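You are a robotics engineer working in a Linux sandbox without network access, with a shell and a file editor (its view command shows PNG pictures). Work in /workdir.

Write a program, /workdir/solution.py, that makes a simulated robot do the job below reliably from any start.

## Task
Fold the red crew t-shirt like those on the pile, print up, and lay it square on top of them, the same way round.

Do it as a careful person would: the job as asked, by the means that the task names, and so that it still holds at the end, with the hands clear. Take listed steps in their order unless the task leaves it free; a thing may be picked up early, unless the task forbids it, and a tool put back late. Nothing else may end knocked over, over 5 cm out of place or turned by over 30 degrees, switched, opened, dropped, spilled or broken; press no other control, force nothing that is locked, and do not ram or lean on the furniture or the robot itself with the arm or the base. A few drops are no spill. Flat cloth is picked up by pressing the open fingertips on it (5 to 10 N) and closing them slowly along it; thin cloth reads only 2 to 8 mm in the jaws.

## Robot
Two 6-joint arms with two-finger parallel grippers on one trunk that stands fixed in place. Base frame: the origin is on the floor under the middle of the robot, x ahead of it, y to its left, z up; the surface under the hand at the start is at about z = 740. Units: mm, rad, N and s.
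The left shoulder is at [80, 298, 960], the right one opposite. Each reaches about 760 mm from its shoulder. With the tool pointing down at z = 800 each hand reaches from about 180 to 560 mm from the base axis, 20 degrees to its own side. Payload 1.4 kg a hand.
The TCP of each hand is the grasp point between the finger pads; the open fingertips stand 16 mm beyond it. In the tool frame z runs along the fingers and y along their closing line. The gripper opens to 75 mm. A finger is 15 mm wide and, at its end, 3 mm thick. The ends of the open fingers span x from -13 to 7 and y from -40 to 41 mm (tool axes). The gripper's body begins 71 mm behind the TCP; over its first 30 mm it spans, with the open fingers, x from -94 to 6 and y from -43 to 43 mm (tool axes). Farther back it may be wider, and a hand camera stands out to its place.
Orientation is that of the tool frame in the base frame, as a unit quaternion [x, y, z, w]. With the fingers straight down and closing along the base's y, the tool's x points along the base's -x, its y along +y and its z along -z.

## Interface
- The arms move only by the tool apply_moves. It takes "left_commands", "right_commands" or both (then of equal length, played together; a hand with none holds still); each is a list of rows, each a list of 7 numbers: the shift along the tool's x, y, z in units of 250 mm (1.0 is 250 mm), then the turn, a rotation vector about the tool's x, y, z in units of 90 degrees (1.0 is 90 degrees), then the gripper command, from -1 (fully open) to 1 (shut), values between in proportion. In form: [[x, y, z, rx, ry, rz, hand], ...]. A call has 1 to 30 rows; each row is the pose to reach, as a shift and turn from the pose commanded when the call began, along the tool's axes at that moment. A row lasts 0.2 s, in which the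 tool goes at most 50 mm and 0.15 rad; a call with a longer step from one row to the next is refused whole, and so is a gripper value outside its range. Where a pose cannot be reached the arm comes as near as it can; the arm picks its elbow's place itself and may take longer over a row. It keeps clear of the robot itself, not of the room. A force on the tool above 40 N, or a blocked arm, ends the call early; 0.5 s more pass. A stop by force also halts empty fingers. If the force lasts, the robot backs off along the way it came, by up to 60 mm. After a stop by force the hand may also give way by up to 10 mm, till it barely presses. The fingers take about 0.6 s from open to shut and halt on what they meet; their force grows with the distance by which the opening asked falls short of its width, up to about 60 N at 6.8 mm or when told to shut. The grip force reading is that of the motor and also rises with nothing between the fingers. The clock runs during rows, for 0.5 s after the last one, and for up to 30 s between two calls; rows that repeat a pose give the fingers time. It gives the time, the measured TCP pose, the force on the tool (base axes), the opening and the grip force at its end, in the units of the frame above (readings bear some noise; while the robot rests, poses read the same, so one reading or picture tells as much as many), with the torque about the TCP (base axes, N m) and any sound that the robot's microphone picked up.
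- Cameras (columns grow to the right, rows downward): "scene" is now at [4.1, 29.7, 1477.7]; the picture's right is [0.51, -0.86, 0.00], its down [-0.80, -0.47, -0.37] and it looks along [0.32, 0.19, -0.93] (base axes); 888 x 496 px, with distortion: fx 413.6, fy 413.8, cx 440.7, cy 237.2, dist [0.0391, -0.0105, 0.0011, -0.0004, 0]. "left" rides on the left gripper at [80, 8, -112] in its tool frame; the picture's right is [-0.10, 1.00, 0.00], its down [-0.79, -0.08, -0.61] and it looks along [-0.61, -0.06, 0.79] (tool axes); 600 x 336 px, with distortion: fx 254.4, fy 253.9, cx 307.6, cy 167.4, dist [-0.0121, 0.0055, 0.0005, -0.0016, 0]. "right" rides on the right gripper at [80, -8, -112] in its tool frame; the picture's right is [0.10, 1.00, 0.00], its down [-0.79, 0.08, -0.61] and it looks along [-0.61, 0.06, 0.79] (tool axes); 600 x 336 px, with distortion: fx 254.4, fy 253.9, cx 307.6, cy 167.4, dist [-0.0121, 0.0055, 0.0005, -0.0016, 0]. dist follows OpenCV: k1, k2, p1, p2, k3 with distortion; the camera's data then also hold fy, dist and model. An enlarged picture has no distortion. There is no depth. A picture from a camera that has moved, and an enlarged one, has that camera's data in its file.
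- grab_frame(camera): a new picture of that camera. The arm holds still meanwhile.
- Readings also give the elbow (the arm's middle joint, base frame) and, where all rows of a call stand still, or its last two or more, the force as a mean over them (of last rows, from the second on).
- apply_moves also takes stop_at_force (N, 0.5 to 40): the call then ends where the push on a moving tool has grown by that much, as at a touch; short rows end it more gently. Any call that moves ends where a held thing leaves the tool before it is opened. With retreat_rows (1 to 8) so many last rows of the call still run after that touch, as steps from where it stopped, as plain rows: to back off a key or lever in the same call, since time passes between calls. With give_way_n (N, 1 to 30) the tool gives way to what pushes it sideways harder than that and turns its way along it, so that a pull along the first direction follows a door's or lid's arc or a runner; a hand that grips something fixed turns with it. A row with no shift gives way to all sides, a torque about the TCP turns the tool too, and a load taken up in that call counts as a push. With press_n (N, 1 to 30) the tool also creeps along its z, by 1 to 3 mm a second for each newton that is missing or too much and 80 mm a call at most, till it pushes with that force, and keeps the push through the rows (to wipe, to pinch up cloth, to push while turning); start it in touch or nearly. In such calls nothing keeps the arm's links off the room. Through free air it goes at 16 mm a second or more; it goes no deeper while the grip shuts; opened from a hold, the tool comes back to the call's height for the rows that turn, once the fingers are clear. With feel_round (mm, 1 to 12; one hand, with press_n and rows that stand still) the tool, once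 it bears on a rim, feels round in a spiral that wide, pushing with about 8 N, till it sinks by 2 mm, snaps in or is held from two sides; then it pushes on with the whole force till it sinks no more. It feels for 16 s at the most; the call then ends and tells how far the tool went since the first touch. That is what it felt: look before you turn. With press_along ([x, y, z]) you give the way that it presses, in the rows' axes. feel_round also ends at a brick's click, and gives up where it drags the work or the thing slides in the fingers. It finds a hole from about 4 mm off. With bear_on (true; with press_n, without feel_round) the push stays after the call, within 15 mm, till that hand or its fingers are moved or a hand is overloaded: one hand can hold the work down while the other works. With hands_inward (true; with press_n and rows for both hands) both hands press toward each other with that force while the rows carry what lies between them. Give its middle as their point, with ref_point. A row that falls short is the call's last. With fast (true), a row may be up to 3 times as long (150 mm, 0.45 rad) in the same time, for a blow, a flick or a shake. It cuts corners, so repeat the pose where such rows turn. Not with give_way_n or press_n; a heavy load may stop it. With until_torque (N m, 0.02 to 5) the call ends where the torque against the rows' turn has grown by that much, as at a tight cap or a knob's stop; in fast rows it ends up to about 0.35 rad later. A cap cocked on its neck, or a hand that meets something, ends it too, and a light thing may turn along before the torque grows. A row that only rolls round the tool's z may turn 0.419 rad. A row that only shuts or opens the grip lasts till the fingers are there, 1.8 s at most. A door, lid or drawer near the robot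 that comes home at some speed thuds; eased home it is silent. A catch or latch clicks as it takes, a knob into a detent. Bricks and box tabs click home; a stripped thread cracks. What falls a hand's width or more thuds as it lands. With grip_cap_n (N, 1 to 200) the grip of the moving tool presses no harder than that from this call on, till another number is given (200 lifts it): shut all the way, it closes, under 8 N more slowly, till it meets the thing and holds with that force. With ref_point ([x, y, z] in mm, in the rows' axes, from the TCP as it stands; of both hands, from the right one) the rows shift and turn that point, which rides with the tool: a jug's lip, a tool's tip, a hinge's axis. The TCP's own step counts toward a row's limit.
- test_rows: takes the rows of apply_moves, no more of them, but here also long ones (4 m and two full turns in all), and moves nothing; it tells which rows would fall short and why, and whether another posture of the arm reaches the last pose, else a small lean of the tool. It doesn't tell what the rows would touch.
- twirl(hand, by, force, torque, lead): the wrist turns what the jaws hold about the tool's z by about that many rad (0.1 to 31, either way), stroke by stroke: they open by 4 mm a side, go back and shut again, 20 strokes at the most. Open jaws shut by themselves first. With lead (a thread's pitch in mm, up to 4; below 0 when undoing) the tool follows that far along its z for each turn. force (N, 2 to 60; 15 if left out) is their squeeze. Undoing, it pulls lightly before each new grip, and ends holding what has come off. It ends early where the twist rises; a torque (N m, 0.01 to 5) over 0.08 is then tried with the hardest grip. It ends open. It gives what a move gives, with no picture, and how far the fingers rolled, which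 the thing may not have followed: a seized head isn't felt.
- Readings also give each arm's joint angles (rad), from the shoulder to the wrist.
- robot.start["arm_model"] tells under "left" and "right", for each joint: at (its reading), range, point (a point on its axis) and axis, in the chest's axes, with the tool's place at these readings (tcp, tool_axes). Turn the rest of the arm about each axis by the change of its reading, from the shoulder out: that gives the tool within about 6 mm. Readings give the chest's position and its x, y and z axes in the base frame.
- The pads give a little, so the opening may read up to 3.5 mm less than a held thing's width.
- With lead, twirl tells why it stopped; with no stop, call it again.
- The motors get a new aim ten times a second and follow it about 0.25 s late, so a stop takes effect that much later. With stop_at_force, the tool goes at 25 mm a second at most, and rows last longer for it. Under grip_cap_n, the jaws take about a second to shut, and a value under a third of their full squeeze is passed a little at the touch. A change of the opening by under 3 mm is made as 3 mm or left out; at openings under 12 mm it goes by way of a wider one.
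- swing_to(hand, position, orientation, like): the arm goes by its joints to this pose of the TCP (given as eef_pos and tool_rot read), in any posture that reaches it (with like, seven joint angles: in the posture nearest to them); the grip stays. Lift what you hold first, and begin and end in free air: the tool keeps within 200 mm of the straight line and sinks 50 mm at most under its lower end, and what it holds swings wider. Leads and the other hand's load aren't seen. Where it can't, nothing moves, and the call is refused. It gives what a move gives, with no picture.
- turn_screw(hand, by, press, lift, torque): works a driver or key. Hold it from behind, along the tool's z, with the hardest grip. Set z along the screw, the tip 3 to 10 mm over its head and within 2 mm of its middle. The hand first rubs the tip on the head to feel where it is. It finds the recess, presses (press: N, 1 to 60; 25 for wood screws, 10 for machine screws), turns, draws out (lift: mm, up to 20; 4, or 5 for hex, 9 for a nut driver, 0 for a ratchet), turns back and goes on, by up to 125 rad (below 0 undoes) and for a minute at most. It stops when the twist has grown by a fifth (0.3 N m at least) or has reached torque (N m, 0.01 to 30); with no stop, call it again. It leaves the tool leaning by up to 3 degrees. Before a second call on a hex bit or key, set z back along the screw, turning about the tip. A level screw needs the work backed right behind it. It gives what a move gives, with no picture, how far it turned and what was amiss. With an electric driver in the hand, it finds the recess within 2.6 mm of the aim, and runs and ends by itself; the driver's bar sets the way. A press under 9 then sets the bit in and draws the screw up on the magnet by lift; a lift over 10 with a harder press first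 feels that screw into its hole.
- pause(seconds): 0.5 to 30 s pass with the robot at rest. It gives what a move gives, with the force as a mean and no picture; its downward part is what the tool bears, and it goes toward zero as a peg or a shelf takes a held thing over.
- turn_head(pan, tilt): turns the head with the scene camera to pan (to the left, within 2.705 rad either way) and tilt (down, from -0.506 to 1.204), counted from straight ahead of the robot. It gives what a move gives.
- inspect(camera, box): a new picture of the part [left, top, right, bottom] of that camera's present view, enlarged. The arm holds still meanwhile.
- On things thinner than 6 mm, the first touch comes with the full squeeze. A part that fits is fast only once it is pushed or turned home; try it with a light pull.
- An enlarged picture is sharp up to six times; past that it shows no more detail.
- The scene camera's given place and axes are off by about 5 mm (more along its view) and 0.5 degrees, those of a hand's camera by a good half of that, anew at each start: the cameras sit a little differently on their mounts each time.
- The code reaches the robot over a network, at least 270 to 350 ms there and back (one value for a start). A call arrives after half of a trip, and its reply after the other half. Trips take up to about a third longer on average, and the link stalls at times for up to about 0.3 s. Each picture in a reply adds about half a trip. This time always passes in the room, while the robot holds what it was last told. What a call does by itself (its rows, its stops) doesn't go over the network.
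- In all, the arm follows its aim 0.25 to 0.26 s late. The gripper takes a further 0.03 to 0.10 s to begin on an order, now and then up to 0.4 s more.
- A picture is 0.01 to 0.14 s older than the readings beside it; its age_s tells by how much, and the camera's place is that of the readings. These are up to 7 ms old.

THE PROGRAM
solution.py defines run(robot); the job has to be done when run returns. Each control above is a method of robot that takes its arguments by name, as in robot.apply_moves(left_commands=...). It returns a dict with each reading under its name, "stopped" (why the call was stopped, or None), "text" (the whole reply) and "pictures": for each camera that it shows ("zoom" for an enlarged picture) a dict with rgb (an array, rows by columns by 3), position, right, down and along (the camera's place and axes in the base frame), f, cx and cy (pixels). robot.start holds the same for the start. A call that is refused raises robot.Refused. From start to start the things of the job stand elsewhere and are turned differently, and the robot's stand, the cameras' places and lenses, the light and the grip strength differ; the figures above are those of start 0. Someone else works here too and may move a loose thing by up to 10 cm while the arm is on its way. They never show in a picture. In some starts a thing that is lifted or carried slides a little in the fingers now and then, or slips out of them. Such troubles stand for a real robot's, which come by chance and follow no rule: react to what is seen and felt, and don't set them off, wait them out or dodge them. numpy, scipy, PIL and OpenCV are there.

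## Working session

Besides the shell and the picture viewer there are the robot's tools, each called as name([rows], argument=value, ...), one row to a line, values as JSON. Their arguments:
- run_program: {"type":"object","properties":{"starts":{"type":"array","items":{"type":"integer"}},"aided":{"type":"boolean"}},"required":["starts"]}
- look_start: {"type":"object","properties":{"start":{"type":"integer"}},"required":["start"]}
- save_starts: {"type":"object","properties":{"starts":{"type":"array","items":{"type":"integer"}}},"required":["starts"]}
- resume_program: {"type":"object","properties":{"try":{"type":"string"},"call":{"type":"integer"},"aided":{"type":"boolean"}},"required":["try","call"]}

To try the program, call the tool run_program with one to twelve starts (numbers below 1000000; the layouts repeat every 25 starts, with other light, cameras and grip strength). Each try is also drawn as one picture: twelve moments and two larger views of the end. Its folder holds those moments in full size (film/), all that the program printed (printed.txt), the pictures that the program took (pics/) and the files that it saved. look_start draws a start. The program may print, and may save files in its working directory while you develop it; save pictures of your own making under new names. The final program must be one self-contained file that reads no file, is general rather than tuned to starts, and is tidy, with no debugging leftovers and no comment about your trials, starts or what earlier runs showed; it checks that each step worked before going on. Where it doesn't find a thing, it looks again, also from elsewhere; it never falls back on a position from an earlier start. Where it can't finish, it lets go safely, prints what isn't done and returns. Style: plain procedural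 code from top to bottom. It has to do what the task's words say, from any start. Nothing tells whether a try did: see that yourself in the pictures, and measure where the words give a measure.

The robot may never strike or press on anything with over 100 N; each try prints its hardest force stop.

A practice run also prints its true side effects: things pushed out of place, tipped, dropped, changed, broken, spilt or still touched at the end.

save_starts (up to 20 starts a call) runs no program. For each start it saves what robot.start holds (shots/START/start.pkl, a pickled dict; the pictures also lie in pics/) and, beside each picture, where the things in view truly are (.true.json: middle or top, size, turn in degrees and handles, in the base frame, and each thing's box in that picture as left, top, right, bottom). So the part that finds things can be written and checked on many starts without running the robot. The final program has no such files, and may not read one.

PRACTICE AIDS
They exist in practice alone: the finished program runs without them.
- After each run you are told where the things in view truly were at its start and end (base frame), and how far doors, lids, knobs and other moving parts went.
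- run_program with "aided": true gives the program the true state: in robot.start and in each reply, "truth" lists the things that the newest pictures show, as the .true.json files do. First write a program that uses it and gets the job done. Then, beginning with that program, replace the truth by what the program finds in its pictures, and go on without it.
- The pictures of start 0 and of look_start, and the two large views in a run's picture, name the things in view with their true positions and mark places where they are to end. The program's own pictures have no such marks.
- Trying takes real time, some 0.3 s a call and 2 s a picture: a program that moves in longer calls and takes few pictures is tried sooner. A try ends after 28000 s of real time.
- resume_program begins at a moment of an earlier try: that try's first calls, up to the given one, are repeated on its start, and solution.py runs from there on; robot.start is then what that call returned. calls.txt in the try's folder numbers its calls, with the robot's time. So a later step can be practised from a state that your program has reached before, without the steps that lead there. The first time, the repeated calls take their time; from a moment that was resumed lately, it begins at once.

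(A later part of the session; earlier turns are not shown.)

```bash
cd /workdir; ls; ls dev; cat dev/lib.py
```

```text
__pycache__
dev
pics
runs
shots
solution.py
start0
dbg.py
e1.py
e2.py
e3.py
e4.py
e5.py
e6.py
fake.py
lib.py
lib0.py
lib3.py
lib5.py
mk.sh
mont.py
nth.py
t4.py
t5.py
t6.py
t_kin.py
t_vis.py
tops.py
tv.py
import cv2
import numpy as np
from scipy import ndimage
from scipy.spatial.transform import Rotation as Rot, Slerp

HANDS = ("left", "right")
SIDE = {"left": 1.0, "right": -1.0}
DOWN = np.diag([-1.0, 1.0, -1.0])
TIP = np.array([-3.0, 0.0, 16.0])
TABLE = 740.0
PILE_TOP = 779.0
CELL = 2.0
GRID = np.stack(np.meshgrid(np.arange(960.0, 100.0, -CELL), np.arange(820.0, -820.0, -CELL), indexing="ij"), -1)

now = {}
aim = {}
grip = {}


# ---------------------------------------------------------------- geometry

def unit(v):
    return np.asarray(v, float) / max(np.linalg.norm(v), 1e-9)


def at(xy, z):
    return np.array([xy[0], xy[1], z], float)


def left_of(v):
    return np.array([-v[1], v[0]])


def angle_of(v):
    return float(np.degrees(np.arctan2(v[1], v[0])))


def heading(degrees):
    return np.array([np.cos(np.radians(degrees)), np.sin(np.radians(degrees))])


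def wrap(degrees):
    return (degrees + 180.0) % 360.0 - 180.0


def from_shoulder(hand, p):
    return np.array([p[0] - 60.0, p[1] - 300.0 * SIDE[hand]])


def joints(hand, p, R):
    w = p - 166.2 * R[:, 2] - 44.0 * R[:, 0] - [60.0, 300.0 * SIDE[hand], 960.0]
    out = unit([w[0], w[1], 0.0])
    across = np.array([-out[1], out[0], 0.0])
    pitch = np.arctan2(-R[2, 2], R[:, 2] @ out)
    r, h = w @ out - 74.0 * np.cos(pitch) - 20.0, w[2] + 74.0 * np.sin(pitch)
    d = np.hypot(r, h)
    if d > 513.0:
        return None, (513.0 - d) / 100.0
    elbow = np.arccos(np.clip((264.0 ** 2 + 252.2 ** 2 - d * d) / (2 * 264.0 * 252.2), -1, 1))
    q2 = np.arctan2(r, h) - np.arccos(np.clip((264.0 ** 2 + d * d - 252.2 ** 2) / (2 * 264.0 * d), -1, 1))
    q4 = pitch - (q2 - elbow + np.pi / 2) - 0.240
    q5 = np.arcsin(np.clip(R[:, 2] @ across, -1, 1))
    x0 = -np.sin(pitch) * out - [0, 0, np.cos(pitch)]
    q6 = np.arctan2(np.cross(x0, R[:, 0]) @ R[:, 2], x0 @ R[:, 0])
    q = np.array([np.arctan2(out[1], out[0]), q2, elbow + 0.0975, q4, q5, q6])
    room = min(2.059 - q2, q2 + 1.536, (513.0 - d) / 100.0, q[2] - 0.3, 1.536 - abs(q4), 1.536 - abs(q5), 2.059 - abs(q6),
               (w[:2] @ unit(from_shoulder(hand, p)) - 45.0) / 100.0)
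    for offset, radius in (((80, 0, -112), 26), ((-44, 0, -135), 36), ((0, 45, -90), 10), ((0, -45, -90), 10)):
        part = p + R @ offset
        room = min(room, max(part[0] - 160 - radius, abs(part[1]) - 420 - radius, part[2] - 900 - radius) / 100.0)
    return q, room


def tool(hand, p, yaw, tilt, lean):
    """Tool axes for fingers turned by yaw, tilted about their closing line and leaning away from the shoulder."""
    bearing = angle_of(from_shoulder(hand, p))
    turn = np.clip(yaw - bearing, -112.0, 112.0)
    return (Rot.from_euler("ZYZ", [bearing, -lean, turn], degrees=True) * Rot.from_euler("Y", -tilt, degrees=True)).as_matrix() @ DOWN


def pose(hand, p, yaw, tilt=0.0):
    """The most upright carrying pose that the arm reaches at p, and the room that it leaves."""
    best = None
    for lean in sorted(range(-30, 150, 2), key=abs):
        R = tool(hand, p, yaw, tilt, lean)
        room = joints(hand, p - R @ TIP, R)[1]
        if best is None or room > best[1]:
            best = R, room
        if room > 0.07:
            break
    return best


def pinch_pose(hand, xy, yaw, surface):
    """Tool axes and yaw for a pinch at xy, as near to the given yaw as the arm's reach allows; None if out of reach."""
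    bearing = angle_of(from_shoulder(hand, xy))
    options = []
    for turn in range(0, 121, 6):
        turned = yaw + np.clip(bearing - yaw, -turn, turn)
        options += [(turn + 0.6 * abs(tilt), turned, tilt, 0) for tilt in range(-26, 43, 2)]
        options += [(turn + 2.0 * abs(lean), turned, 0, lean) for lean in range(-4, 9, 2)]
    for _, turned, tilt, lean in sorted(options):
        R = tool(hand, xy, turned, tilt, lean)
        p = at(xy, surface + 5) - R @ TIP
        if joints(hand, p, R)[1] > 0.05 and joints(hand, p + [0, 0, 58], R)[1] > 0.02:
            return R, turned
    return None


# ---------------------------------------------------------------- moving

def note(reply):
    now.update(reply)


def measured(hand):
    return np.array(now[hand + "_eef_pos"], float), Rot.from_quat(now[hand + "_tool_rot"]).as_matrix()


def send(robot, rows, **options):
    """rows: hand -> list of (position, rotation, opening)."""
    count = len(next(iter(rows.values())))
    for first in range(0, count, 30):
        args = {}
        for hand, steps in rows.items():
            p0, R0 = aim[hand]
            part = steps[first:first + 30]
            args[hand + "_commands"] = [
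                [*(R0.T @ (p - p0) / 250.0), *(Rot.from_matrix(R0.T @ R).as_rotvec() / (np.pi / 2)),
                 float(np.clip(1.0 - g / 37.5, -1, 1))] for p, R, g in part]
            aim[hand], grip[hand] = part[-1][:2], part[-1][2]
        reply = robot.apply_moves(**args, **options)
        note(reply)
        log_extra(reply)
        for hand in rows:
            if reply["stopped"] or any(key.startswith(hand + " hand") for key in reply):
                aim[hand] = measured(hand)
        if reply["stopped"]:
            return False
    return True


def move(robot, goals, step=45.0, opening=None, **options):
    """goals: hand -> list of (position, rotation); the same count for both hands."""
    rows = {hand: [] for hand in goals}
    last = {hand: aim[hand] for hand in goals}
    for k in range(len(next(iter(goals.values())))):
        turns = {h: Rot.from_matrix(last[h][1].T @ goals[h][k][1]).as_rotvec() for h in goals}
        n = int(np.ceil(max(max(np.linalg.norm(goals[h][k][0] - last[h][0]) / step, np.linalg.norm(turns[h]) / 0.145, 1e-3) for h in goals)))
        for h in goals:
            for i in range(1, n + 1):
                rows[h].append((last[h][0] + (goals[h][k][0] - last[h][0]) * i / n,
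                                last[h][1] @ Rot.from_rotvec(turns[h] * i / n).as_matrix(),
                                grip[h] if opening is None else opening))
            last[h] = goals[h][k]
    return send(robot, rows, **options)


def carry(robot, ways, step=40.0, opening=None, tilt=None):
    """Moves the hands together through their way points (x, y, z, yaw), leaning the tools only as far as needed."""
    tracks = {}
    for hand, way in ways.items():
        way = np.array([[*tip_of(hand), yaw_of(hand)], *way], float)
        fine = np.concatenate([np.linspace(a, b, 5)[1:] for a, b in zip(way, way[1:])])
        turns = [aim[hand][1]] + [pose(hand, w[:3], w[3], tilt[hand] if tilt else 0.0)[0] for w in fine]
        tracks[hand] = np.vstack([way[0, :3], fine[:, :3]]) - np.array(turns) @ TIP, Rot.from_matrix(turns)
    cost = np.max([np.maximum(np.linalg.norm(np.diff(p, axis=0), axis=1) / step, (R[:-1].inv() * R[1:]).magnitude() / 0.145)
                   for p, R in tracks.values()], axis=0)
    clock = np.concatenate([[0.0], np.cumsum(cost + 1e-6)])
    ticks = np.linspace(0.0, clock[-1], int(np.ceil(clock[-1])) + 1)[1:]
    rows = {}
    for hand, (p, R) in tracks.items():
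        places = np.stack([np.interp(ticks, clock, column) for column in p.T], 1)
        rows[hand] = [(place, turn, grip[hand] if opening is None else opening) for place, turn in zip(places, Slerp(clock, R)(ticks).as_matrix())]
    done = send(robot, rows)
    log('carry')
    return done


def tip_of(hand):
    return aim[hand][0] + aim[hand][1] @ TIP


def yaw_of(hand):
    p, R = aim[hand]
    upright = Rot.align_vectors([[0.0, 0.0, -1.0]], [R[:, 2]])[0].as_matrix() @ R
    bearing = angle_of(from_shoulder(hand, p))
    return bearing + wrap(angle_of(-upright[:2, 0]) - bearing)


def park(robot, hands=HANDS):
    ways = {}
    for hand in hands:
        p, s = tip_of(hand), SIDE[hand]
        if np.linalg.norm(p - [120, s * 560, 984]) > 30:
            ways[hand] = [(np.clip(p[0], 280, 650), p[1], max(p[2], 884), yaw_of(hand)), (330, s * max(420, s * p[1]), 964, s * 30), (120, s * 560, 984, s * 60)]
    if ways:
        carry(robot, ways, step=49)
    for hand in hands:
        aim[hand] = measured(hand)


def pressed(hand, p, R, force):
    """The pose to command so that the soft joints press the fingertips down at (p, R) with that force."""
    q = joints(hand, p, R)[0]
    out = at(heading(np.degrees(q[0])), 0.0)
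    shoulder = np.array([60.0, 300.0 * SIDE[hand], 960.0]) + 20.0 * out
    elbow = shoulder + 264.0 * (np.sin(q[1]) * out + [0.0, 0.0, np.cos(q[1])])
    tip = p + R @ TIP
    for pivot, stiffness in ((p - 166.0 * R[:, 2], 25e3), (elbow, 90e3), (shoulder, 90e3)):
        turn = Rot.from_rotvec(np.cross(tip - pivot, [0.0, 0.0, -force]) / stiffness).as_matrix()
        p, R = pivot + turn @ (p - pivot), turn @ R
    return p, R


def holds(hand):
    return now[hand + "_gripper_width"] > 0.7


def pinch(robot, spots, opening=42.0, surface=TABLE):
    """spots: hand -> (xy, yaw, the way into the cloth)"""
    for attempt in range(4):
        places = {h: xy + 6.0 * attempt * inward for h, (xy, _, inward) in spots.items()}
        poses = {h: pinch_pose(h, places[h], spots[h][1], surface) for h in spots}
        say('pinch', {h: (places[h].round(), round(spots[h][1]), poses[h] and (round(poses[h][1]), round(np.degrees(np.arccos(-poses[h][0][2, 2] * .999999))))) for h in spots})
        if any(p is None for p in poses.values()):
            raise Failed("a place to pinch is out of reach")
        touch = {h: at(xy, surface + 3.0 + 6.0 * (np.linalg.norm(from_shoulder(h, xy)) / 620.0) ** 2) - poses[h][0] @ TIP for h, xy in places.items()}
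        width = opening + 6.0 * attempt
        if attempt == 0:
            carry(robot, {h: [(max(places[h][0], 280), places[h][1], surface + 134, poses[h][1])] for h in spots}, step=49, opening=width)
        move(robot, {h: [(touch[h] + [0, 0, 55], poses[h][0])] for h in spots}, opening=width)
        log('hover')
        move(robot, {h: [(touch[h] + [0, 0, dz], poses[h][0]) for dz in (32, 17, 8, 2)]
                     + [pressed(h, touch[h] - [0, 0, force / 2], poses[h][0], force) for force in (2.0, 4.0, 6.0)] for h in spots})
        log('touched')
        more = {h: np.clip(P['force'] + attempt - now[h + "_force"][2], 0.0, 6.0) for h in spots}
        rows = {h: [(*pressed(h, touch[h] - [0, 0, 3 + more[h] / 2], poses[h][0], 6.0 + more[h] * share), g)
                    for share, g in ((0.5, width), (1.0, width), (1.0, 0.0))] for h in spots}
        send(robot, rows, grip_cap_n=45)
        log('closed')
        move(robot, {h: [(touch[h] + [0, 0, 14], poses[h][0])] for h in spots}, step=20)
        log('raised')
        spots = {h: spots[h] for h in spots if not holds(h)}
        if not spots:
            return
    raise Failed("the fingers do not get hold of the cloth")


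def let_go(robot, hands, opening=30.0):
    send(robot, {h: [(*aim[h], opening)] for h in hands})
    carry(robot, {h: [(*(tip_of(h) - 25 * aim[h][1][:, 2] + [0, 0, 35]), yaw_of(h))] for h in hands}, step=25)
    log('released')


# ---------------------------------------------------------------- seeing

def project(picture, points):
    d = points - picture["position"]
    depth = np.maximum(d @ picture["along"], 1.0)
    x, y = d @ picture["right"] / depth, d @ picture["down"] / depth
    if "dist" in picture:
        k1, k2, p1, p2, k3 = picture["dist"]
        r2 = np.minimum(x * x + y * y, 3.0)
        gain = 1 + k1 * r2 + k2 * r2 ** 2 + k3 * r2 ** 3
        x, y = x * gain + 2 * p1 * x * y + p2 * (r2 + 2 * x * x), y * gain + p1 * (r2 + 2 * y * y) + 2 * p2 * x * y
    return np.stack([picture["cx"] + picture["f"] * x, picture["cy"] + picture.get("fy", picture["f"]) * y], -1)


def from_above(picture, z):
    pixels = project(picture, np.dstack([GRID, np.full(GRID.shape[:2], z)])).astype(np.float32)
    return cv2.remap(picture["rgb"], pixels[..., 0], pixels[..., 1], cv2.INTER_LINEAR).astype(np.float32)


def disc(radius):
    size = 2 * int(round(radius / CELL)) + 1
    return cv2.getStructuringElement(cv2.MORPH_ELLIPSE, (size, size))


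def morph(mask, operation, radius):
    return cv2.morphologyEx(mask.astype(np.uint8), operation, disc(radius)) > 0


def colours(view):
    """Masks of the cloth and of the white and the yellow of its print."""
    r, g, b = np.moveaxis(cv2.GaussianBlur(view, (0, 0), 0.7) + 4.0, -1, 0)
    red = (r > 1.45 * g) & (r > 1.3 * b)
    cloth = morph(ndimage.binary_fill_holes(morph(red, cv2.MORPH_CLOSE, 4)), cv2.MORPH_OPEN, 4)
    if not cloth.any():
        return cloth, cloth, cloth
    ink = morph(cloth, cv2.MORPH_ERODE, 6) & (g > 0.58 * r) & (g > 1.9 * np.median(g[cloth]))
    return cloth, ink & (b > 0.68 * g), ink & (b < 0.58 * g)


def blobs(mask, least_area):
    labels, count = ndimage.label(mask)
    found = [labels == i + 1 for i in range(count)]
    return sorted((m for m in found if m.sum() * CELL ** 2 >= least_area), key=lambda m: -m.sum())


def prints(white, yellow):
    """For each print in view, the middle of its round emblem and the direction towards the collar."""
    found = []
    for word in blobs(morph(yellow, cv2.MORPH_CLOSE, 8), 500):
        foot = GRID[word].mean(0)
        ink = GRID[white] - foot
        ink = ink[np.linalg.norm(ink, axis=1) < 145]
        if len(ink) < 200:
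            continue
        up = unit(ink.mean(0))
        turns = angle_of(up) + np.arange(-25, 25.1, 0.5)
        sharpness = [np.square(ndimage.gaussian_filter1d(np.histogram(ink @ heading(t), 300, (-150, 150))[0].astype(float), 2)).sum() for t in turns]
        up = heading(turns[np.argmax(ndimage.gaussian_filter1d(sharpness, 3))])
        emblem = ink[ink @ up > 52]
        across = np.mean(np.percentile(emblem @ left_of(up), [3, 97])) if len(emblem) > 60 else 0.0
        found.append((foot + 90.0 * up + across * left_of(up), up))
    return found


def covered(mask, points):
    cells = np.round((GRID[0, 0] - points) / CELL).astype(int)
    inside = ((cells >= 0) & (cells < mask.shape)).all(-1)
    cells = np.clip(cells, 0, np.array(mask.shape) - 1)
    return mask[cells[..., 0], cells[..., 1]] & inside


def run_length(mask, start, way):
    """How far the mask reaches from start in the given direction."""
    steps = np.arange(0.0, 900.0)
    lines = start + steps[None, :, None] * way + np.arange(-8, 9, 4)[:, None, None] * left_of(way)
    return float(np.median(np.argmin(covered(mask, lines), axis=1)))


def photo(robot, low=(150, -800), high=(900, 780)):
    """An enlarged head picture of that part of the table."""
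    corners = np.array([[x, y, TABLE] for x in (low[0], high[0]) for y in (low[1], high[1])], float)
    pixels = project(now["head"], corners)
    size = now["head"]["rgb"].shape[1::-1]
    box = [*np.clip(pixels.min(0), 0, size), *np.clip(pixels.max(0), 0, size)]
    reply = robot.inspect(camera="scene", box=[int(v) for v in box])
    log_truth(reply)
    return reply["pictures"]["zoom"]


def find_pile(picture):
    """Middle of the pile's top face and the direction to its collar."""
    cloth, white, yellow = colours(from_above(picture, PILE_TOP))
    best = None
    for emblem, up in prints(white, yellow):
        heights = np.arange(-110.0, 111.0, 10.0)
        right = np.array([run_length(cloth, emblem + h * up, -left_of(up)) for h in heights])
        slope, reach = np.polyfit(heights, right, 1)
        misfit = abs(reach - 137) + 3 * np.std(right - slope * heights) + 100 * abs(slope)
        if best is None or misfit < best[0]:
            along = unit(up - slope * left_of(up))
            far = np.mean([run_length(cloth, emblem + s * left_of(along), along) for s in (-110, 110)])
            best = misfit, emblem, along, reach, far, up
    say('pile', best)
    return None if best is None or best[0] > 45 else (best[1], best[2])


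def rectangle(middle, up, half_length, half_width):
    return (np.abs((GRID - middle) @ up) <= half_length) & (np.abs((GRID - middle) @ left_of(up)) <= half_width)


def find_shirt(picture, pile):
    """The loose shirt's outline mask, and its print if that shows."""
    cloth, white, yellow = colours(from_above(picture, TABLE + 4))
    eye = picture["position"]
    corners = np.array([pile[0] + a * 192 * pile[1] + b * 150 * left_of(pile[1]) for a in (-1, 1) for b in (-1, 1)])
    shadow = eye[:2] + (corners - eye[:2]) * (eye[2] - TABLE) / (eye[2] - PILE_TOP)
    hidden = np.zeros(cloth.shape, np.uint8)
    cells = np.round((GRID[0, 0] - np.vstack([corners, shadow])) / CELL).astype(np.int32)[:, ::-1]
    cv2.fillConvexPoly(hidden, cv2.convexHull(cells), 1)
    pieces = blobs(morph(cloth & (hidden == 0), cv2.MORPH_OPEN, 8), 20000)
    if not pieces:
        raise Failed("the shirt is not in view")
    shirt = morph(pieces[0], cv2.MORPH_DILATE, 8) & cloth & (hidden == 0)
    found = prints(white & shirt, yellow & shirt)
    return shirt, found[0] if found else None


class Failed(Exception):
    pass
```

```bash
cd /workdir; cat dev/dbg.py; cat dev/e6.py; cat dev/t6.py; cat dev/fake.py; cat dev/mk.sh
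```

```text
import time
T0 = time.time()
P = {'close': (0.0,), 'span': 640}
def say(*a):
    with np.printoptions(precision=2, suppress=True):
        open('log.txt', 'a').write(' '.join(str(x) for x in a).replace('array', '').replace('np.float64', '') + '\n')
def log(tag):
    f = lambda v: '(' + ','.join(f'{x:.0f}' for x in v) + ')'
    say(f"[{now['time_s']:.0f}s/{time.time()-T0:.0f}] {tag}", *[f"| {h[0]} {f(now[h+'_eef_pos'])} e{f(measured(h)[0]-aim[h][0])} F{f(now[h+'_force'])} w{now[h+'_gripper_width']} g{now[h+'_gripper_force']:.0f}" for h in HANDS])
def log_extra(reply):
    extra = [k for k in reply if not k.startswith(('left_', 'right_', 'chest', 'head', 'time_s', 'text', 'stopped', 'pictures', 'truth', 'stops so')) and 'joints allow' not in k]
    if extra or reply['stopped']: say('   EXTRA', reply['stopped'], {k: reply[k] for k in extra})
def log_truth(reply):
    for t in reply.get('truth') or []:
        if t['name'].startswith('red') or 'gyr' in P: say('   truth', str({k: v for k, v in t.items() if k not in ('name', 'box', 'corners')}).replace('.0', '').replace("'", ''))
def snap(robot, camera='scene'):
    r = robot.grab_frame(camera=camera)
    if camera == 'scene': log_truth(r)
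STARTS = {(413.6, 440.7): 0, (397.1, 440.7): 1, (422.4, 440.7): 2, (358.2, 440.7): 3, (330.2, 440.7): 4, (321.9, 440.7): 5, (404.6, 440.7): 6, (333.4, 440.7): 7, (387.4, 440.7): 8, (306.4, 440.7): 9, (415.1, 440.7): 10, (426.4, 440.7): 11, (345.8, 440.7): 12, (352.0, 440.7): 13, (361.8, 440.7): 14, (399.8, 440.7): 15, (346.4, 440.7): 16, (399.2, 440.7): 17, (395.2, 440.7): 18, (342.6, 440.7): 19, (334.2, 440.7): 25, (369.5, 440.7): 50, (335.3, 440.7): 75, (386.5, 440.7): 100, (367.2, 440.7): 125, (381.9, 440.7): 150, (315.9, 440.7): 175}
def which(robot):
    p = robot.start['pictures']['scene']
    return STARTS.get((round(p['f'], 1), round(p['cx'], 1)), -1)

HALF = 138.0

def turned(v, degrees):
    return heading(degrees)[0] * v + heading(degrees)[1] * left_of(v)

def pile_edge(pile):
    return max((pile[0] + a * 190 * pile[1] + 150 * left_of(pile[1]))[1] for a in (-1, 1))

def hang_and_lay(robot, middle, span, drop, yaw, path):
    ways = {}
    for h in HANDS:
        p, y = tip_of(h), middle + SIDE[h] * span / 2
        ways[h] = [(max(p[0] + 20, 290), p[1], TABLE + 90, yaw_of(h)), (540, y, TABLE + drop - 60, yaw), (620, y, TABLE + drop + 60, yaw)]
        ways[h] += [(x, y, TABLE + z, yaw) for x, z in path]
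    carry(robot, {h: w[:4] for h, w in ways.items()})
    snap(robot)
    carry(robot, {h: w[4:] for h, w in ways.items()}, step=P['speed'])
    let_go(robot, HANDS)
    park(robot)

def shake_top(robot, pile, shirt, mark):
    emblem, up = mark
    points = GRID[morph(shirt, cv2.MORPH_OPEN, 10)]
    spots = {}
    out = -left_of(up)
    corner = points[np.argmax(points @ (out - 0.5 * up))]
    inner = corner + 28 * up - 60 * out
    spots['right'] = inner + (run_length(shirt, inner, out) - 16) * out, angle_of(up), -out
    inner = emblem - 255 * up
    spots['left'] = inner - (run_length(shirt, inner, -out) - 14) * out, angle_of(up), out
    pinch(robot, spots, opening=46)
    hang_and_lay(robot, max(pile_edge(pile) + 290, 60), 425, 440, 0, [(700, 480), (680, 430), (480, 275), (270, 125), (235, 14)])

def half_fold(robot, pile, shirt, mark):
    emblem, up = mark
    spots = {}
    for h in HANDS:
        out = SIDE[h] * left_of(up)
        inner = emblem - P['st'] * up
        reach = run_length(shirt, inner, out)
        say('waist', h, reach, run_length(shirt, emblem + 78 * out, up))
        spots[h] = inner + (reach - 20) * out, angle_of(up) + 90, -out
    pinch(robot, spots, opening=36)
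    path = [[(735, 400), (740, 372), (560, 289), (290, 48), (255, 14)], [(735, 400), (740, 380), (715, 345), (520, 280), (275, 45), (255, 14)]][P['path']]
    hang_and_lay(robot, 180, 450, 355, 90, path)

def side_folds(robot, pile, shirt, mark):
    emblem, up = mark
    right = -left_of(up)
    chest = emblem + HALF * right
    say('panel', mark, 'waist', [run_length(shirt, emblem + s * right, -up) for s in (-138, 0, 138)], 'top', [run_length(shirt, emblem + s * right, up) for s in (-215, -138, -78, 0, 78, 138, 215)],
        'sides', [(run_length(shirt, emblem + s * up, -right), run_length(shirt, emblem + s * up, right)) for s in (-140, -50, 50)])
    low = run_length(shirt, chest, -up)
    high = min(run_length(shirt, chest, up), 170)
    a, b = -(low - 18), high - P['inset']
    pinch(robot, {'left': (chest + a * up, angle_of(up), up), 'right': (chest + b * up, angle_of(up) + 20, -up)}, opening=P['open'])
    along = pile[1]
    middle = pile[0] + 0 * along
    tilt = {'left': 0, 'right': P['tilt']}
    S = P['S']
    path = [(S - 85, 520), (S - 75, 490)]
    path += [[(S + 140, 275), (S + 110, 250)], [(S + 125, 290), (S + 125, 235)]][P['style']]
    path += [(-85, 60), (-143, 20)]
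    ways = {}
    for h, s in (('left', a - 5), ('right', b + 5)):
        ways[h] = [(*(chest + s * up - 50 * right + [20, 0]), TABLE + 110, yaw_of(h)), (*(emblem + s * heading(-20) + [20, -20]), TABLE + 330, -20),
                   (*(emblem + s * heading(-30) + [20, -120]), PILE_TOP + 520, -30)]
        ways[h] += [(*(middle + s * along + lateral * left_of(along)), PILE_TOP + z, angle_of(along)) for lateral, z in path]
    carry(robot, {h: w[:4] for h, w in ways.items()}, step=32, tilt=tilt)
    snap(robot)
    carry(robot, {h: w[4:6] for h, w in ways.items()}, step=25, tilt=tilt)
    snap(robot)
    carry(robot, {h: w[6:] for h, w in ways.items()}, step=22, tilt=tilt)
    snap(robot)
    let_go(robot, HANDS)
    park(robot)

def arc(middle, up, goal, turn):
    """Where and which way one fingertip has to push the pile so that it slides to the goal and turns by so many degrees."""
    push = turned(unit(goal - middle), -turn / 2)
    length = np.linalg.norm(goal - middle) / np.sinc(turn / 360)
    normal, depth, half = max(((up, 186, 143), (-up, 186, 143), (left_of(up), 143, 186), (-left_of(up), 143, 186)), key=lambda side: side[0] @ push)
    offset = -(120.0 ** 2 * np.radians(turn) / length + depth * (left_of(normal) @ push)) / (normal @ push)
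    arm = np.clip(offset, 35 - half, half - 35) * left_of(normal) - (depth + 6) * normal
    track = [middle + length * s * np.sinc(s * turn / 360) * turned(push, s * turn / 2) + turned(arm + 14 * push * (s > 0), s * turn) for s in np.linspace(0, 1, 6)]
    strain = max(abs(offset) / (half - 35), np.degrees(np.arccos(min(normal @ push, 1.0))) / 25)
    return [track[0] - 30 * normal, *track, track[-1] - 40 * turned(normal, turn)], strain

def slide(robot, track):
    way = [(*xy, TABLE + 4, 0) for xy in track]
    carry(robot, {'right': [(*way[0][:2], TABLE + 150, 0)]}, step=49, opening=0)
    carry(robot, {'right': way[:-1]}, step=18)
    carry(robot, {'right': [way[-1], (*way[-1][:2], TABLE + 150, 0)]})
    park(robot, ['right'])

def centre_of(pile):
    return pile[0] + 12 * pile[1]

def bring_near(robot, pile):
    options = []
    for x in range(470, 571, 10):
        for y in range(-270, -219, 10):
            for phi in (-34, -38, -42, -46):
                goal, turn = np.array([x, y], float), phi - angle_of(pile[1])
                track, strain = arc(centre_of(pile), pile[1], goal, turn)
                strain = max(strain, arc(goal, heading(phi), centre_of(pile), -turn)[1])
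                options.append((300 * max(strain, 0.7) + 0.4 * abs(x - 495) + abs(y + 260) + 3 * abs(phi + 42), x, y, phi, strain, track))
    best = min(options, key=lambda option: option[0])
    say('bring', centre_of(pile), angle_of(pile[1]), best[:5])
    slide(robot, best[-1])

VARIANTS = {
    0: dict(S=0, style=0, open=60, inset=22, tilt=25, path=0, speed=32, st=177),
    1: dict(S=25, style=0, open=75, inset=22, tilt=25, path=1, speed=32, st=177),
    2: dict(S=50, style=0, open=50, inset=22, tilt=0, path=0, speed=48, st=177),
    3: dict(S=0, style=1, open=75, inset=28, tilt=25, path=1, speed=48, st=177),
    4: dict(S=25, style=1, open=60, inset=18, tilt=40, path=0, speed=32, st=172),
    5: dict(S=50, style=1, open=50, inset=18, tilt=25, path=1, speed=32, st=172),
    6: dict(S=0, style=0, open=50, inset=28, tilt=0, path=0, speed=48, st=177),
    7: dict(S=25, style=0, open=60, inset=28, tilt=25, path=1, speed=48, st=177),
    8: dict(S=50, style=0, open=75, inset=22, tilt=40, path=0, speed=22, st=177),
    9: dict(S=0, style=1, open=60, inset=22, tilt=0, path=1, speed=22, st=177),
    10: dict(S=25, style=1, open=50, inset=22, tilt=25, path=0, speed=32, st=177),
    13: dict(S=50, style=1, open=60, inset=22, tilt=25, path=1, speed=32, st=177),
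}

def run(robot):
    note(robot.start)
    for h in HANDS:
        aim[h], grip[h] = measured(h), 75.0
    P.clear()
    P.update(VARIANTS[which(robot)], force=7.0)
    say(P)
    park(robot)
    robot.turn_head(pan=0.0, tilt=1.0)
    now['head'] = robot.grab_frame(camera='scene')['pictures']['scene']
    try:
        P['gyr'] = 1
        picture = photo(robot)
        del P['gyr']
        home = pile = find_pile(picture)
        shake_top(robot, pile, *find_shirt(picture, pile))
        half_fold(robot, pile, *find_shirt(photo(robot), pile))
        home = pile = find_pile(photo(robot))
        bring_near(robot, pile)
        P['gyr'] = 1
        picture = photo(robot)
        pile = find_pile(picture)
        P['force'] = 8.5
        side_folds(robot, pile, *find_shirt(picture, pile))
        photo(robot, (220, -520), (800, 30))
        slide(robot, arc(centre_of(pile), pile[1], centre_of(home), angle_of(home[1]) - angle_of(pile[1]))[0])
        photo(robot, home[0] - 260, home[0] + 260)
    except Exception as e:
        import traceback; say(traceback.format_exc()); print(repr(e))
import sys,os,glob,pickle; sys.path.insert(0,'/workdir/dev'); os.chdir('/tmp'); starts=[int(a) for a in sys.argv[1:]]; sys.argv=sys.argv[:1]
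src=open('/workdir/dev/fake.py').read().replace("S.run(r)","test(S,r)")
exec(src)
from tv import load
def test(S,r):
    S.say=lambda *a:print(*a) if a[0] not in('test','pick','pile','panel','waist') else 0; S.log_extra=lambda r:None; S.holds=lambda h:True
    pic=load(glob.glob(f'/workdir/runs/00[67]_start{N}/pics/00[45]_zoom.png')[0]); pic.setdefault('f',pic.get('fx'))
    S.photo=lambda *a:pic; X=np.array([1.,0])
    sf=S.side_folds
    S.side_folds=lambda r,pile,*a:sf(r,(np.array([470.+N*8,-250]),S.heading(-40)),S.rectangle(np.array([425,185]),X,165,235),(np.array([427.,185]),X))
    S.run(r)
for N in starts:
    print('=====',N); run(N)
"""kinematic dry run: checks row lengths and reach"""
import sys,pickle,importlib.util,numpy as np
from scipy.spatial.transform import Rotation as Rot
def run(start):
    spec=importlib.util.spec_from_file_location('s','/workdir/solution.py'); S=importlib.util.module_from_spec(spec); spec.loader.exec_module(S)
    class R:
        Refused=RuntimeError
        def __init__(s):
            s.start=pickle.load(open(f'/workdir/shots/{start}/start.pkl','rb')); s.d=dict(s.start)
        def rep(s,dt=0.5):
            s.d['time_s']+=dt; d=dict(s.d); d['pictures']=dict(d['pictures'],zoom=d['pictures']['scene']); return d
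        def apply_moves(s,**k):
            n=0
            for h in S.HANDS:
                rows=k.get(h+'_commands')
                if not rows: continue
                n=len(rows)
                p0=np.array(s.d[h+'_eef_pos']);R0=Rot.from_quat(s.d[h+'_tool_rot']); lp,lR=p0,R0; worst=(9,None)
                for r in rows:
                    p=p0+R0.apply(np.array(r[:3])*250);Rr=R0*Rot.from_rotvec(np.array(r[3:6])*np.pi/2)
                    f=3 if k.get('fast') else 1
                    assert np.linalg.norm(p-lp)<=50*f and (lR.inv()*Rr).magnitude()<=.15*f,(p,lp)
                    lp,lR=p,Rr
                    q,room=S.joints(h,p,Rr.as_matrix())
                    if room<worst[0]: worst=(room,p.round(),q)
                    cam=p+Rr.apply([80,0,-112])
                    if cam[2]<762 or (cam[0]<190 and abs(cam[1])<435 and 850<cam[2]<915): print('  !! camera',h,cam.round())
                if worst[0]<0.02: print('  !! reach',h,worst)
                s.d[h+'_eef_pos']=[round(float(v),1) for v in p];s.d[h+'_tool_rot']=list(Rr.as_quat())
            return s.rep(n*.2+.9)
        def swing_to(s,hand,position,orientation,**k):
            s.d[hand+'_eef_pos']=position;s.d[hand+'_tool_rot']=orientation; return s.rep(2)
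        def __getattr__(s,n): return lambda **k: s.rep()
    r=R(); S.log=lambda t:None; S.run(r); print('start',start,'time',r.d['time_s'])
for a in sys.argv[1:]: run(int(a))
#!/bin/bash
cd /workdir; cat dev/lib.py "$@" > solution.py; python3 -m py_compile solution.py && date
```

View /workdir/start0/pics/000_scene.png

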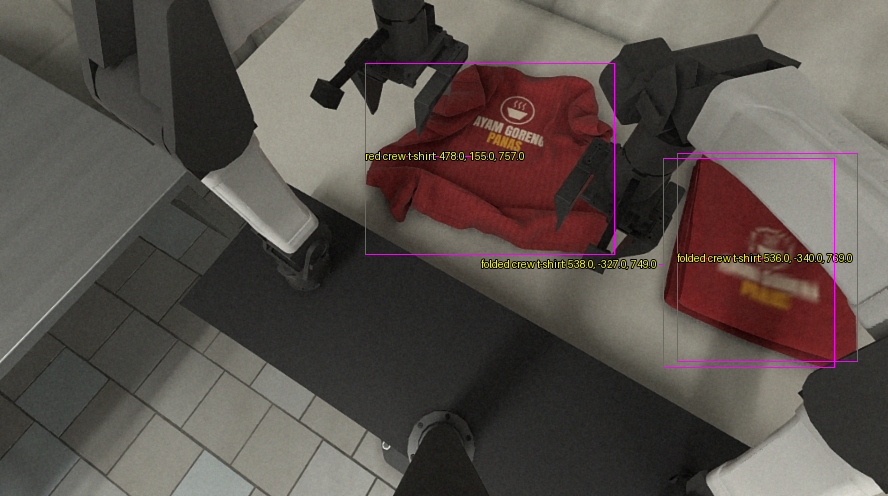

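```bash
cd /workdir; ls runs | tail -30; ls runs/008_start4 runs/008_start4/pics runs/008_start4/film; cat dev/nth.py dev/tops.py dev/mont.py dev/tv.py; cat shots/0/pics/*scene.true.json
```

```text
006_start3
006_start4
006_start5
006_start7
006_start8
006_start9
007_start0
007_start1
007_start10
007_start13
007_start14
007_start2
007_start3
007_start4
007_start5
007_start7
007_start8
007_start9
008_start0
008_start1
008_start11
008_start13
008_start18
008_start2
008_start3
008_start4
008_start5
008_start7
008_start8
008_start9
runs/008_start4:
calls.txt
film
film.png
log.txt
pics
printed.txt
solution.py

runs/008_start4/film:
00_0s.png
01_5s.png
02_11s.png
03_22s.png
04_30s.png
05_36s.png
06_49s.png
07_55s.png
08_62s.png
09_66s.png
10_78s.png
11_79s.png

runs/008_start4/pics:
000_left.json
000_left.png
000_right.json
000_right.png
000_scene.json
000_scene.png
004_scene.json
004_scene.png
005_zoom.json
005_zoom.png
015_scene.json
015_scene.png
022_zoom.json
022_zoom.png
031_scene.json
031_scene.png
033_scene.json
033_scene.png
035_scene.json
035_scene.png
040_zoom.json
040_zoom.png
import sys,glob,os,subprocess
# usage: nth.py run 'starts' 'indices' [kind]
run,starts,idx=sys.argv[1:4]; kind=sys.argv[4] if len(sys.argv)>4 else 'zoom'
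out=[]
ss=starts.split(',') if starts!='*' else sorted((d.split('start')[1] for d in glob.glob(f'/workdir/runs/{run}_start*')),key=lambda s:int(s.split('_')[0]))
for s in ss:
    fs=[f for f in sorted(glob.glob(f'/workdir/runs/{run}_start{s}/pics/*_{kind}.png')) if '/000_' not in f]
    for i in idx.split(','):
        out.append(fs[min(int(i),len(fs)-1)][len('/workdir/runs/'):-4])
subprocess.run(['python3','/workdir/dev/tops.py',*out])
import sys,glob,cv2,numpy as np,os
sys.path.insert(0,'/workdir/dev')
from tv import *
box=[float(v) for v in os.environ.get('B','130,830,-350,500').split(',')]; res=float(os.environ.get('R',1.4)); C=int(os.environ.get('C',3)); Z=float(os.environ.get('Z',744))
fs=[f for p in sys.argv[1:] for f in sorted(glob.glob(f'/workdir/runs/{p}.png'))]
ims=[]
for f in fs:
    c=load(f); im=top(c,Z,*box,res=res,grid=False); r=im[...,2].astype(float); m=r>1.5*im[...,1]+6
    g=170/np.percentile(r[m],80) if m.any() else 1
    im=top(c,Z,*box,res=res,gain=g); cv2.putText(im,f.split('/')[-3][4:]+' '+f.split('/')[-1][:3],(30,30),0,.55,(255,0,0),2); ims.append(im)
while len(ims)%C: ims.append(ims[0]*0)
cv2.imwrite(os.environ.get('O','/tmp/a.png'),np.vstack([np.hstack(ims[i:i+C]) for i in range(0,len(ims),C)]))
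import sys,glob,cv2,numpy as np,os
sys.path.insert(0,'/workdir/dev')
run=sys.argv[1]; pat=sys.argv[2:] or ['*']
fs=sorted(set(f for p in pat for f in glob.glob(f'/workdir/runs/{run}/pics/{p}.png') if '/000_' not in f))
ims=[]; C=int(os.environ.get('C',4)); W=int(os.environ.get('W',390))
for f in fs:
    im=cv2.imread(f)
    if 'scene' in f: im=im[0:440,100:760]
    im=cv2.resize(im,(W,W*2//3),interpolation=cv2.INTER_AREA); im=np.clip(im*1.3,0,255).astype(np.uint8)
    cv2.putText(im,f.split('/')[-3][4:]+' '+f.split('/')[-1][:-4],(3,14),0,.5,(0,255,255),1); ims.append(im)
while len(ims)%C: ims.append(ims[0]*0)
cv2.imwrite('/tmp/a.png',np.vstack([np.hstack(ims[i:i+C]) for i in range(0,len(ims),C)]))
import json, numpy as np, cv2, sys
def load(path):
    c=json.load(open(path.replace('.png','.json')))
    c={k:(np.array(v) if isinstance(v,list) else v) for k,v in c.items()}
    c['rgb']=cv2.imread(path)[:,:,::-1].copy()
    return c
def project(c,P):
    d=np.asarray(P,float)-c['position']
    z=d@c['along']; x=d@c['right']/z; y=d@c['down']/z
    if 'dist' in c:
        k1,k2,p1,p2,k3=c['dist']; r2=x*x+y*y; g=1+k1*r2+k2*r2**2+k3*r2**3
        x,y=x*g+2*p1*x*y+p2*(r2+2*x*x),y*g+p1*(r2+2*y*y)+2*p2*x*y
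    return np.stack([c['cx']+c['f']*x,c['cy']+c.get('fy',c['f'])*y],-1)
def top(c,z=742,x0=50,x1=1000,y0=-800,y1=900,res=1.25,grid=True,gain=1.0):
    xs=np.arange(x1,x0,-res); ys=np.arange(y1,y0,-res)
    X,Y=np.meshgrid(xs,ys,indexing='ij')
    uv=project(c,np.stack([X,Y,np.full_like(X,z,dtype=float)],-1)).astype(np.float32)
    im=cv2.remap(c['rgb'],uv[...,0],uv[...,1],cv2.INTER_CUBIC)[:,:,::-1].copy()
    im=np.clip(im*gain,0,255).astype(np.uint8)
    if grid:
        o=im.copy()
        for x in range(int(np.ceil(x0/100))*100,int(x1),100):
            r=int((x1-x)/res); cv2.line(o,(0,r),(im.shape[1],r),(255,255,0),1); cv2.putText(im,str(x),(2,r-2),0,.4,(0,255,255),1);cv2.putText(o,str(x),(2,r-2),0,.4,(0,255,255),1)
        for y in range(int(np.ceil(y0/100))*100,int(y1),100):
            r=int((y1-y)/res); cv2.line(o,(r,0),(r,im.shape[0]),(255,255,0),1); cv2.putText(im,str(y),(r+2,12),0,.4,(0,255,255),1);cv2.putText(o,str(y),(r+2,12),0,.4,(0,255,255),1)
        im=cv2.addWeighted(im,.75,o,.25,0)
    return im
{"time_s": 0.0, "things": [{"name": "red crew t-shirt", "centre": [478.0, 155.0, 757.0], "corners": [[365.0, -91.0, 749.0], [689.0, 52.0, 754.0], [595.0, 341.0, 746.0], [270.0, 361.0, 746.0]], "top_z": 803.0, "own_corners": [[236.0, 265.0, 742.0], [375.0, -86.0, 742.0], [610.0, -15.0, 766.0], [487.0, 338.0, 753.0]], "lies_open": 0.45, "neck": [653.0, 185.0, 742.0], "box": [365, 63, 614, 254]}, {"name": "folded crew t-shirt", "centre": [536.0, -340.0, 769.0], "size": [286.0, 372.0, 20.0], "yaw": -80.0, "tilt": 0, "foot_top_z": [760.0, 779.0], "box": [677, 153, 857, 361]}, {"name": "folded crew t-shirt", "centre": [538.0, -327.0, 749.0], "size": [286.0, 372.0, 20.0], "yaw": -83.0, "tilt": 0, "foot_top_z": [736.0, 762.0], "box": [663, 158, 834, 367]}]}
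```

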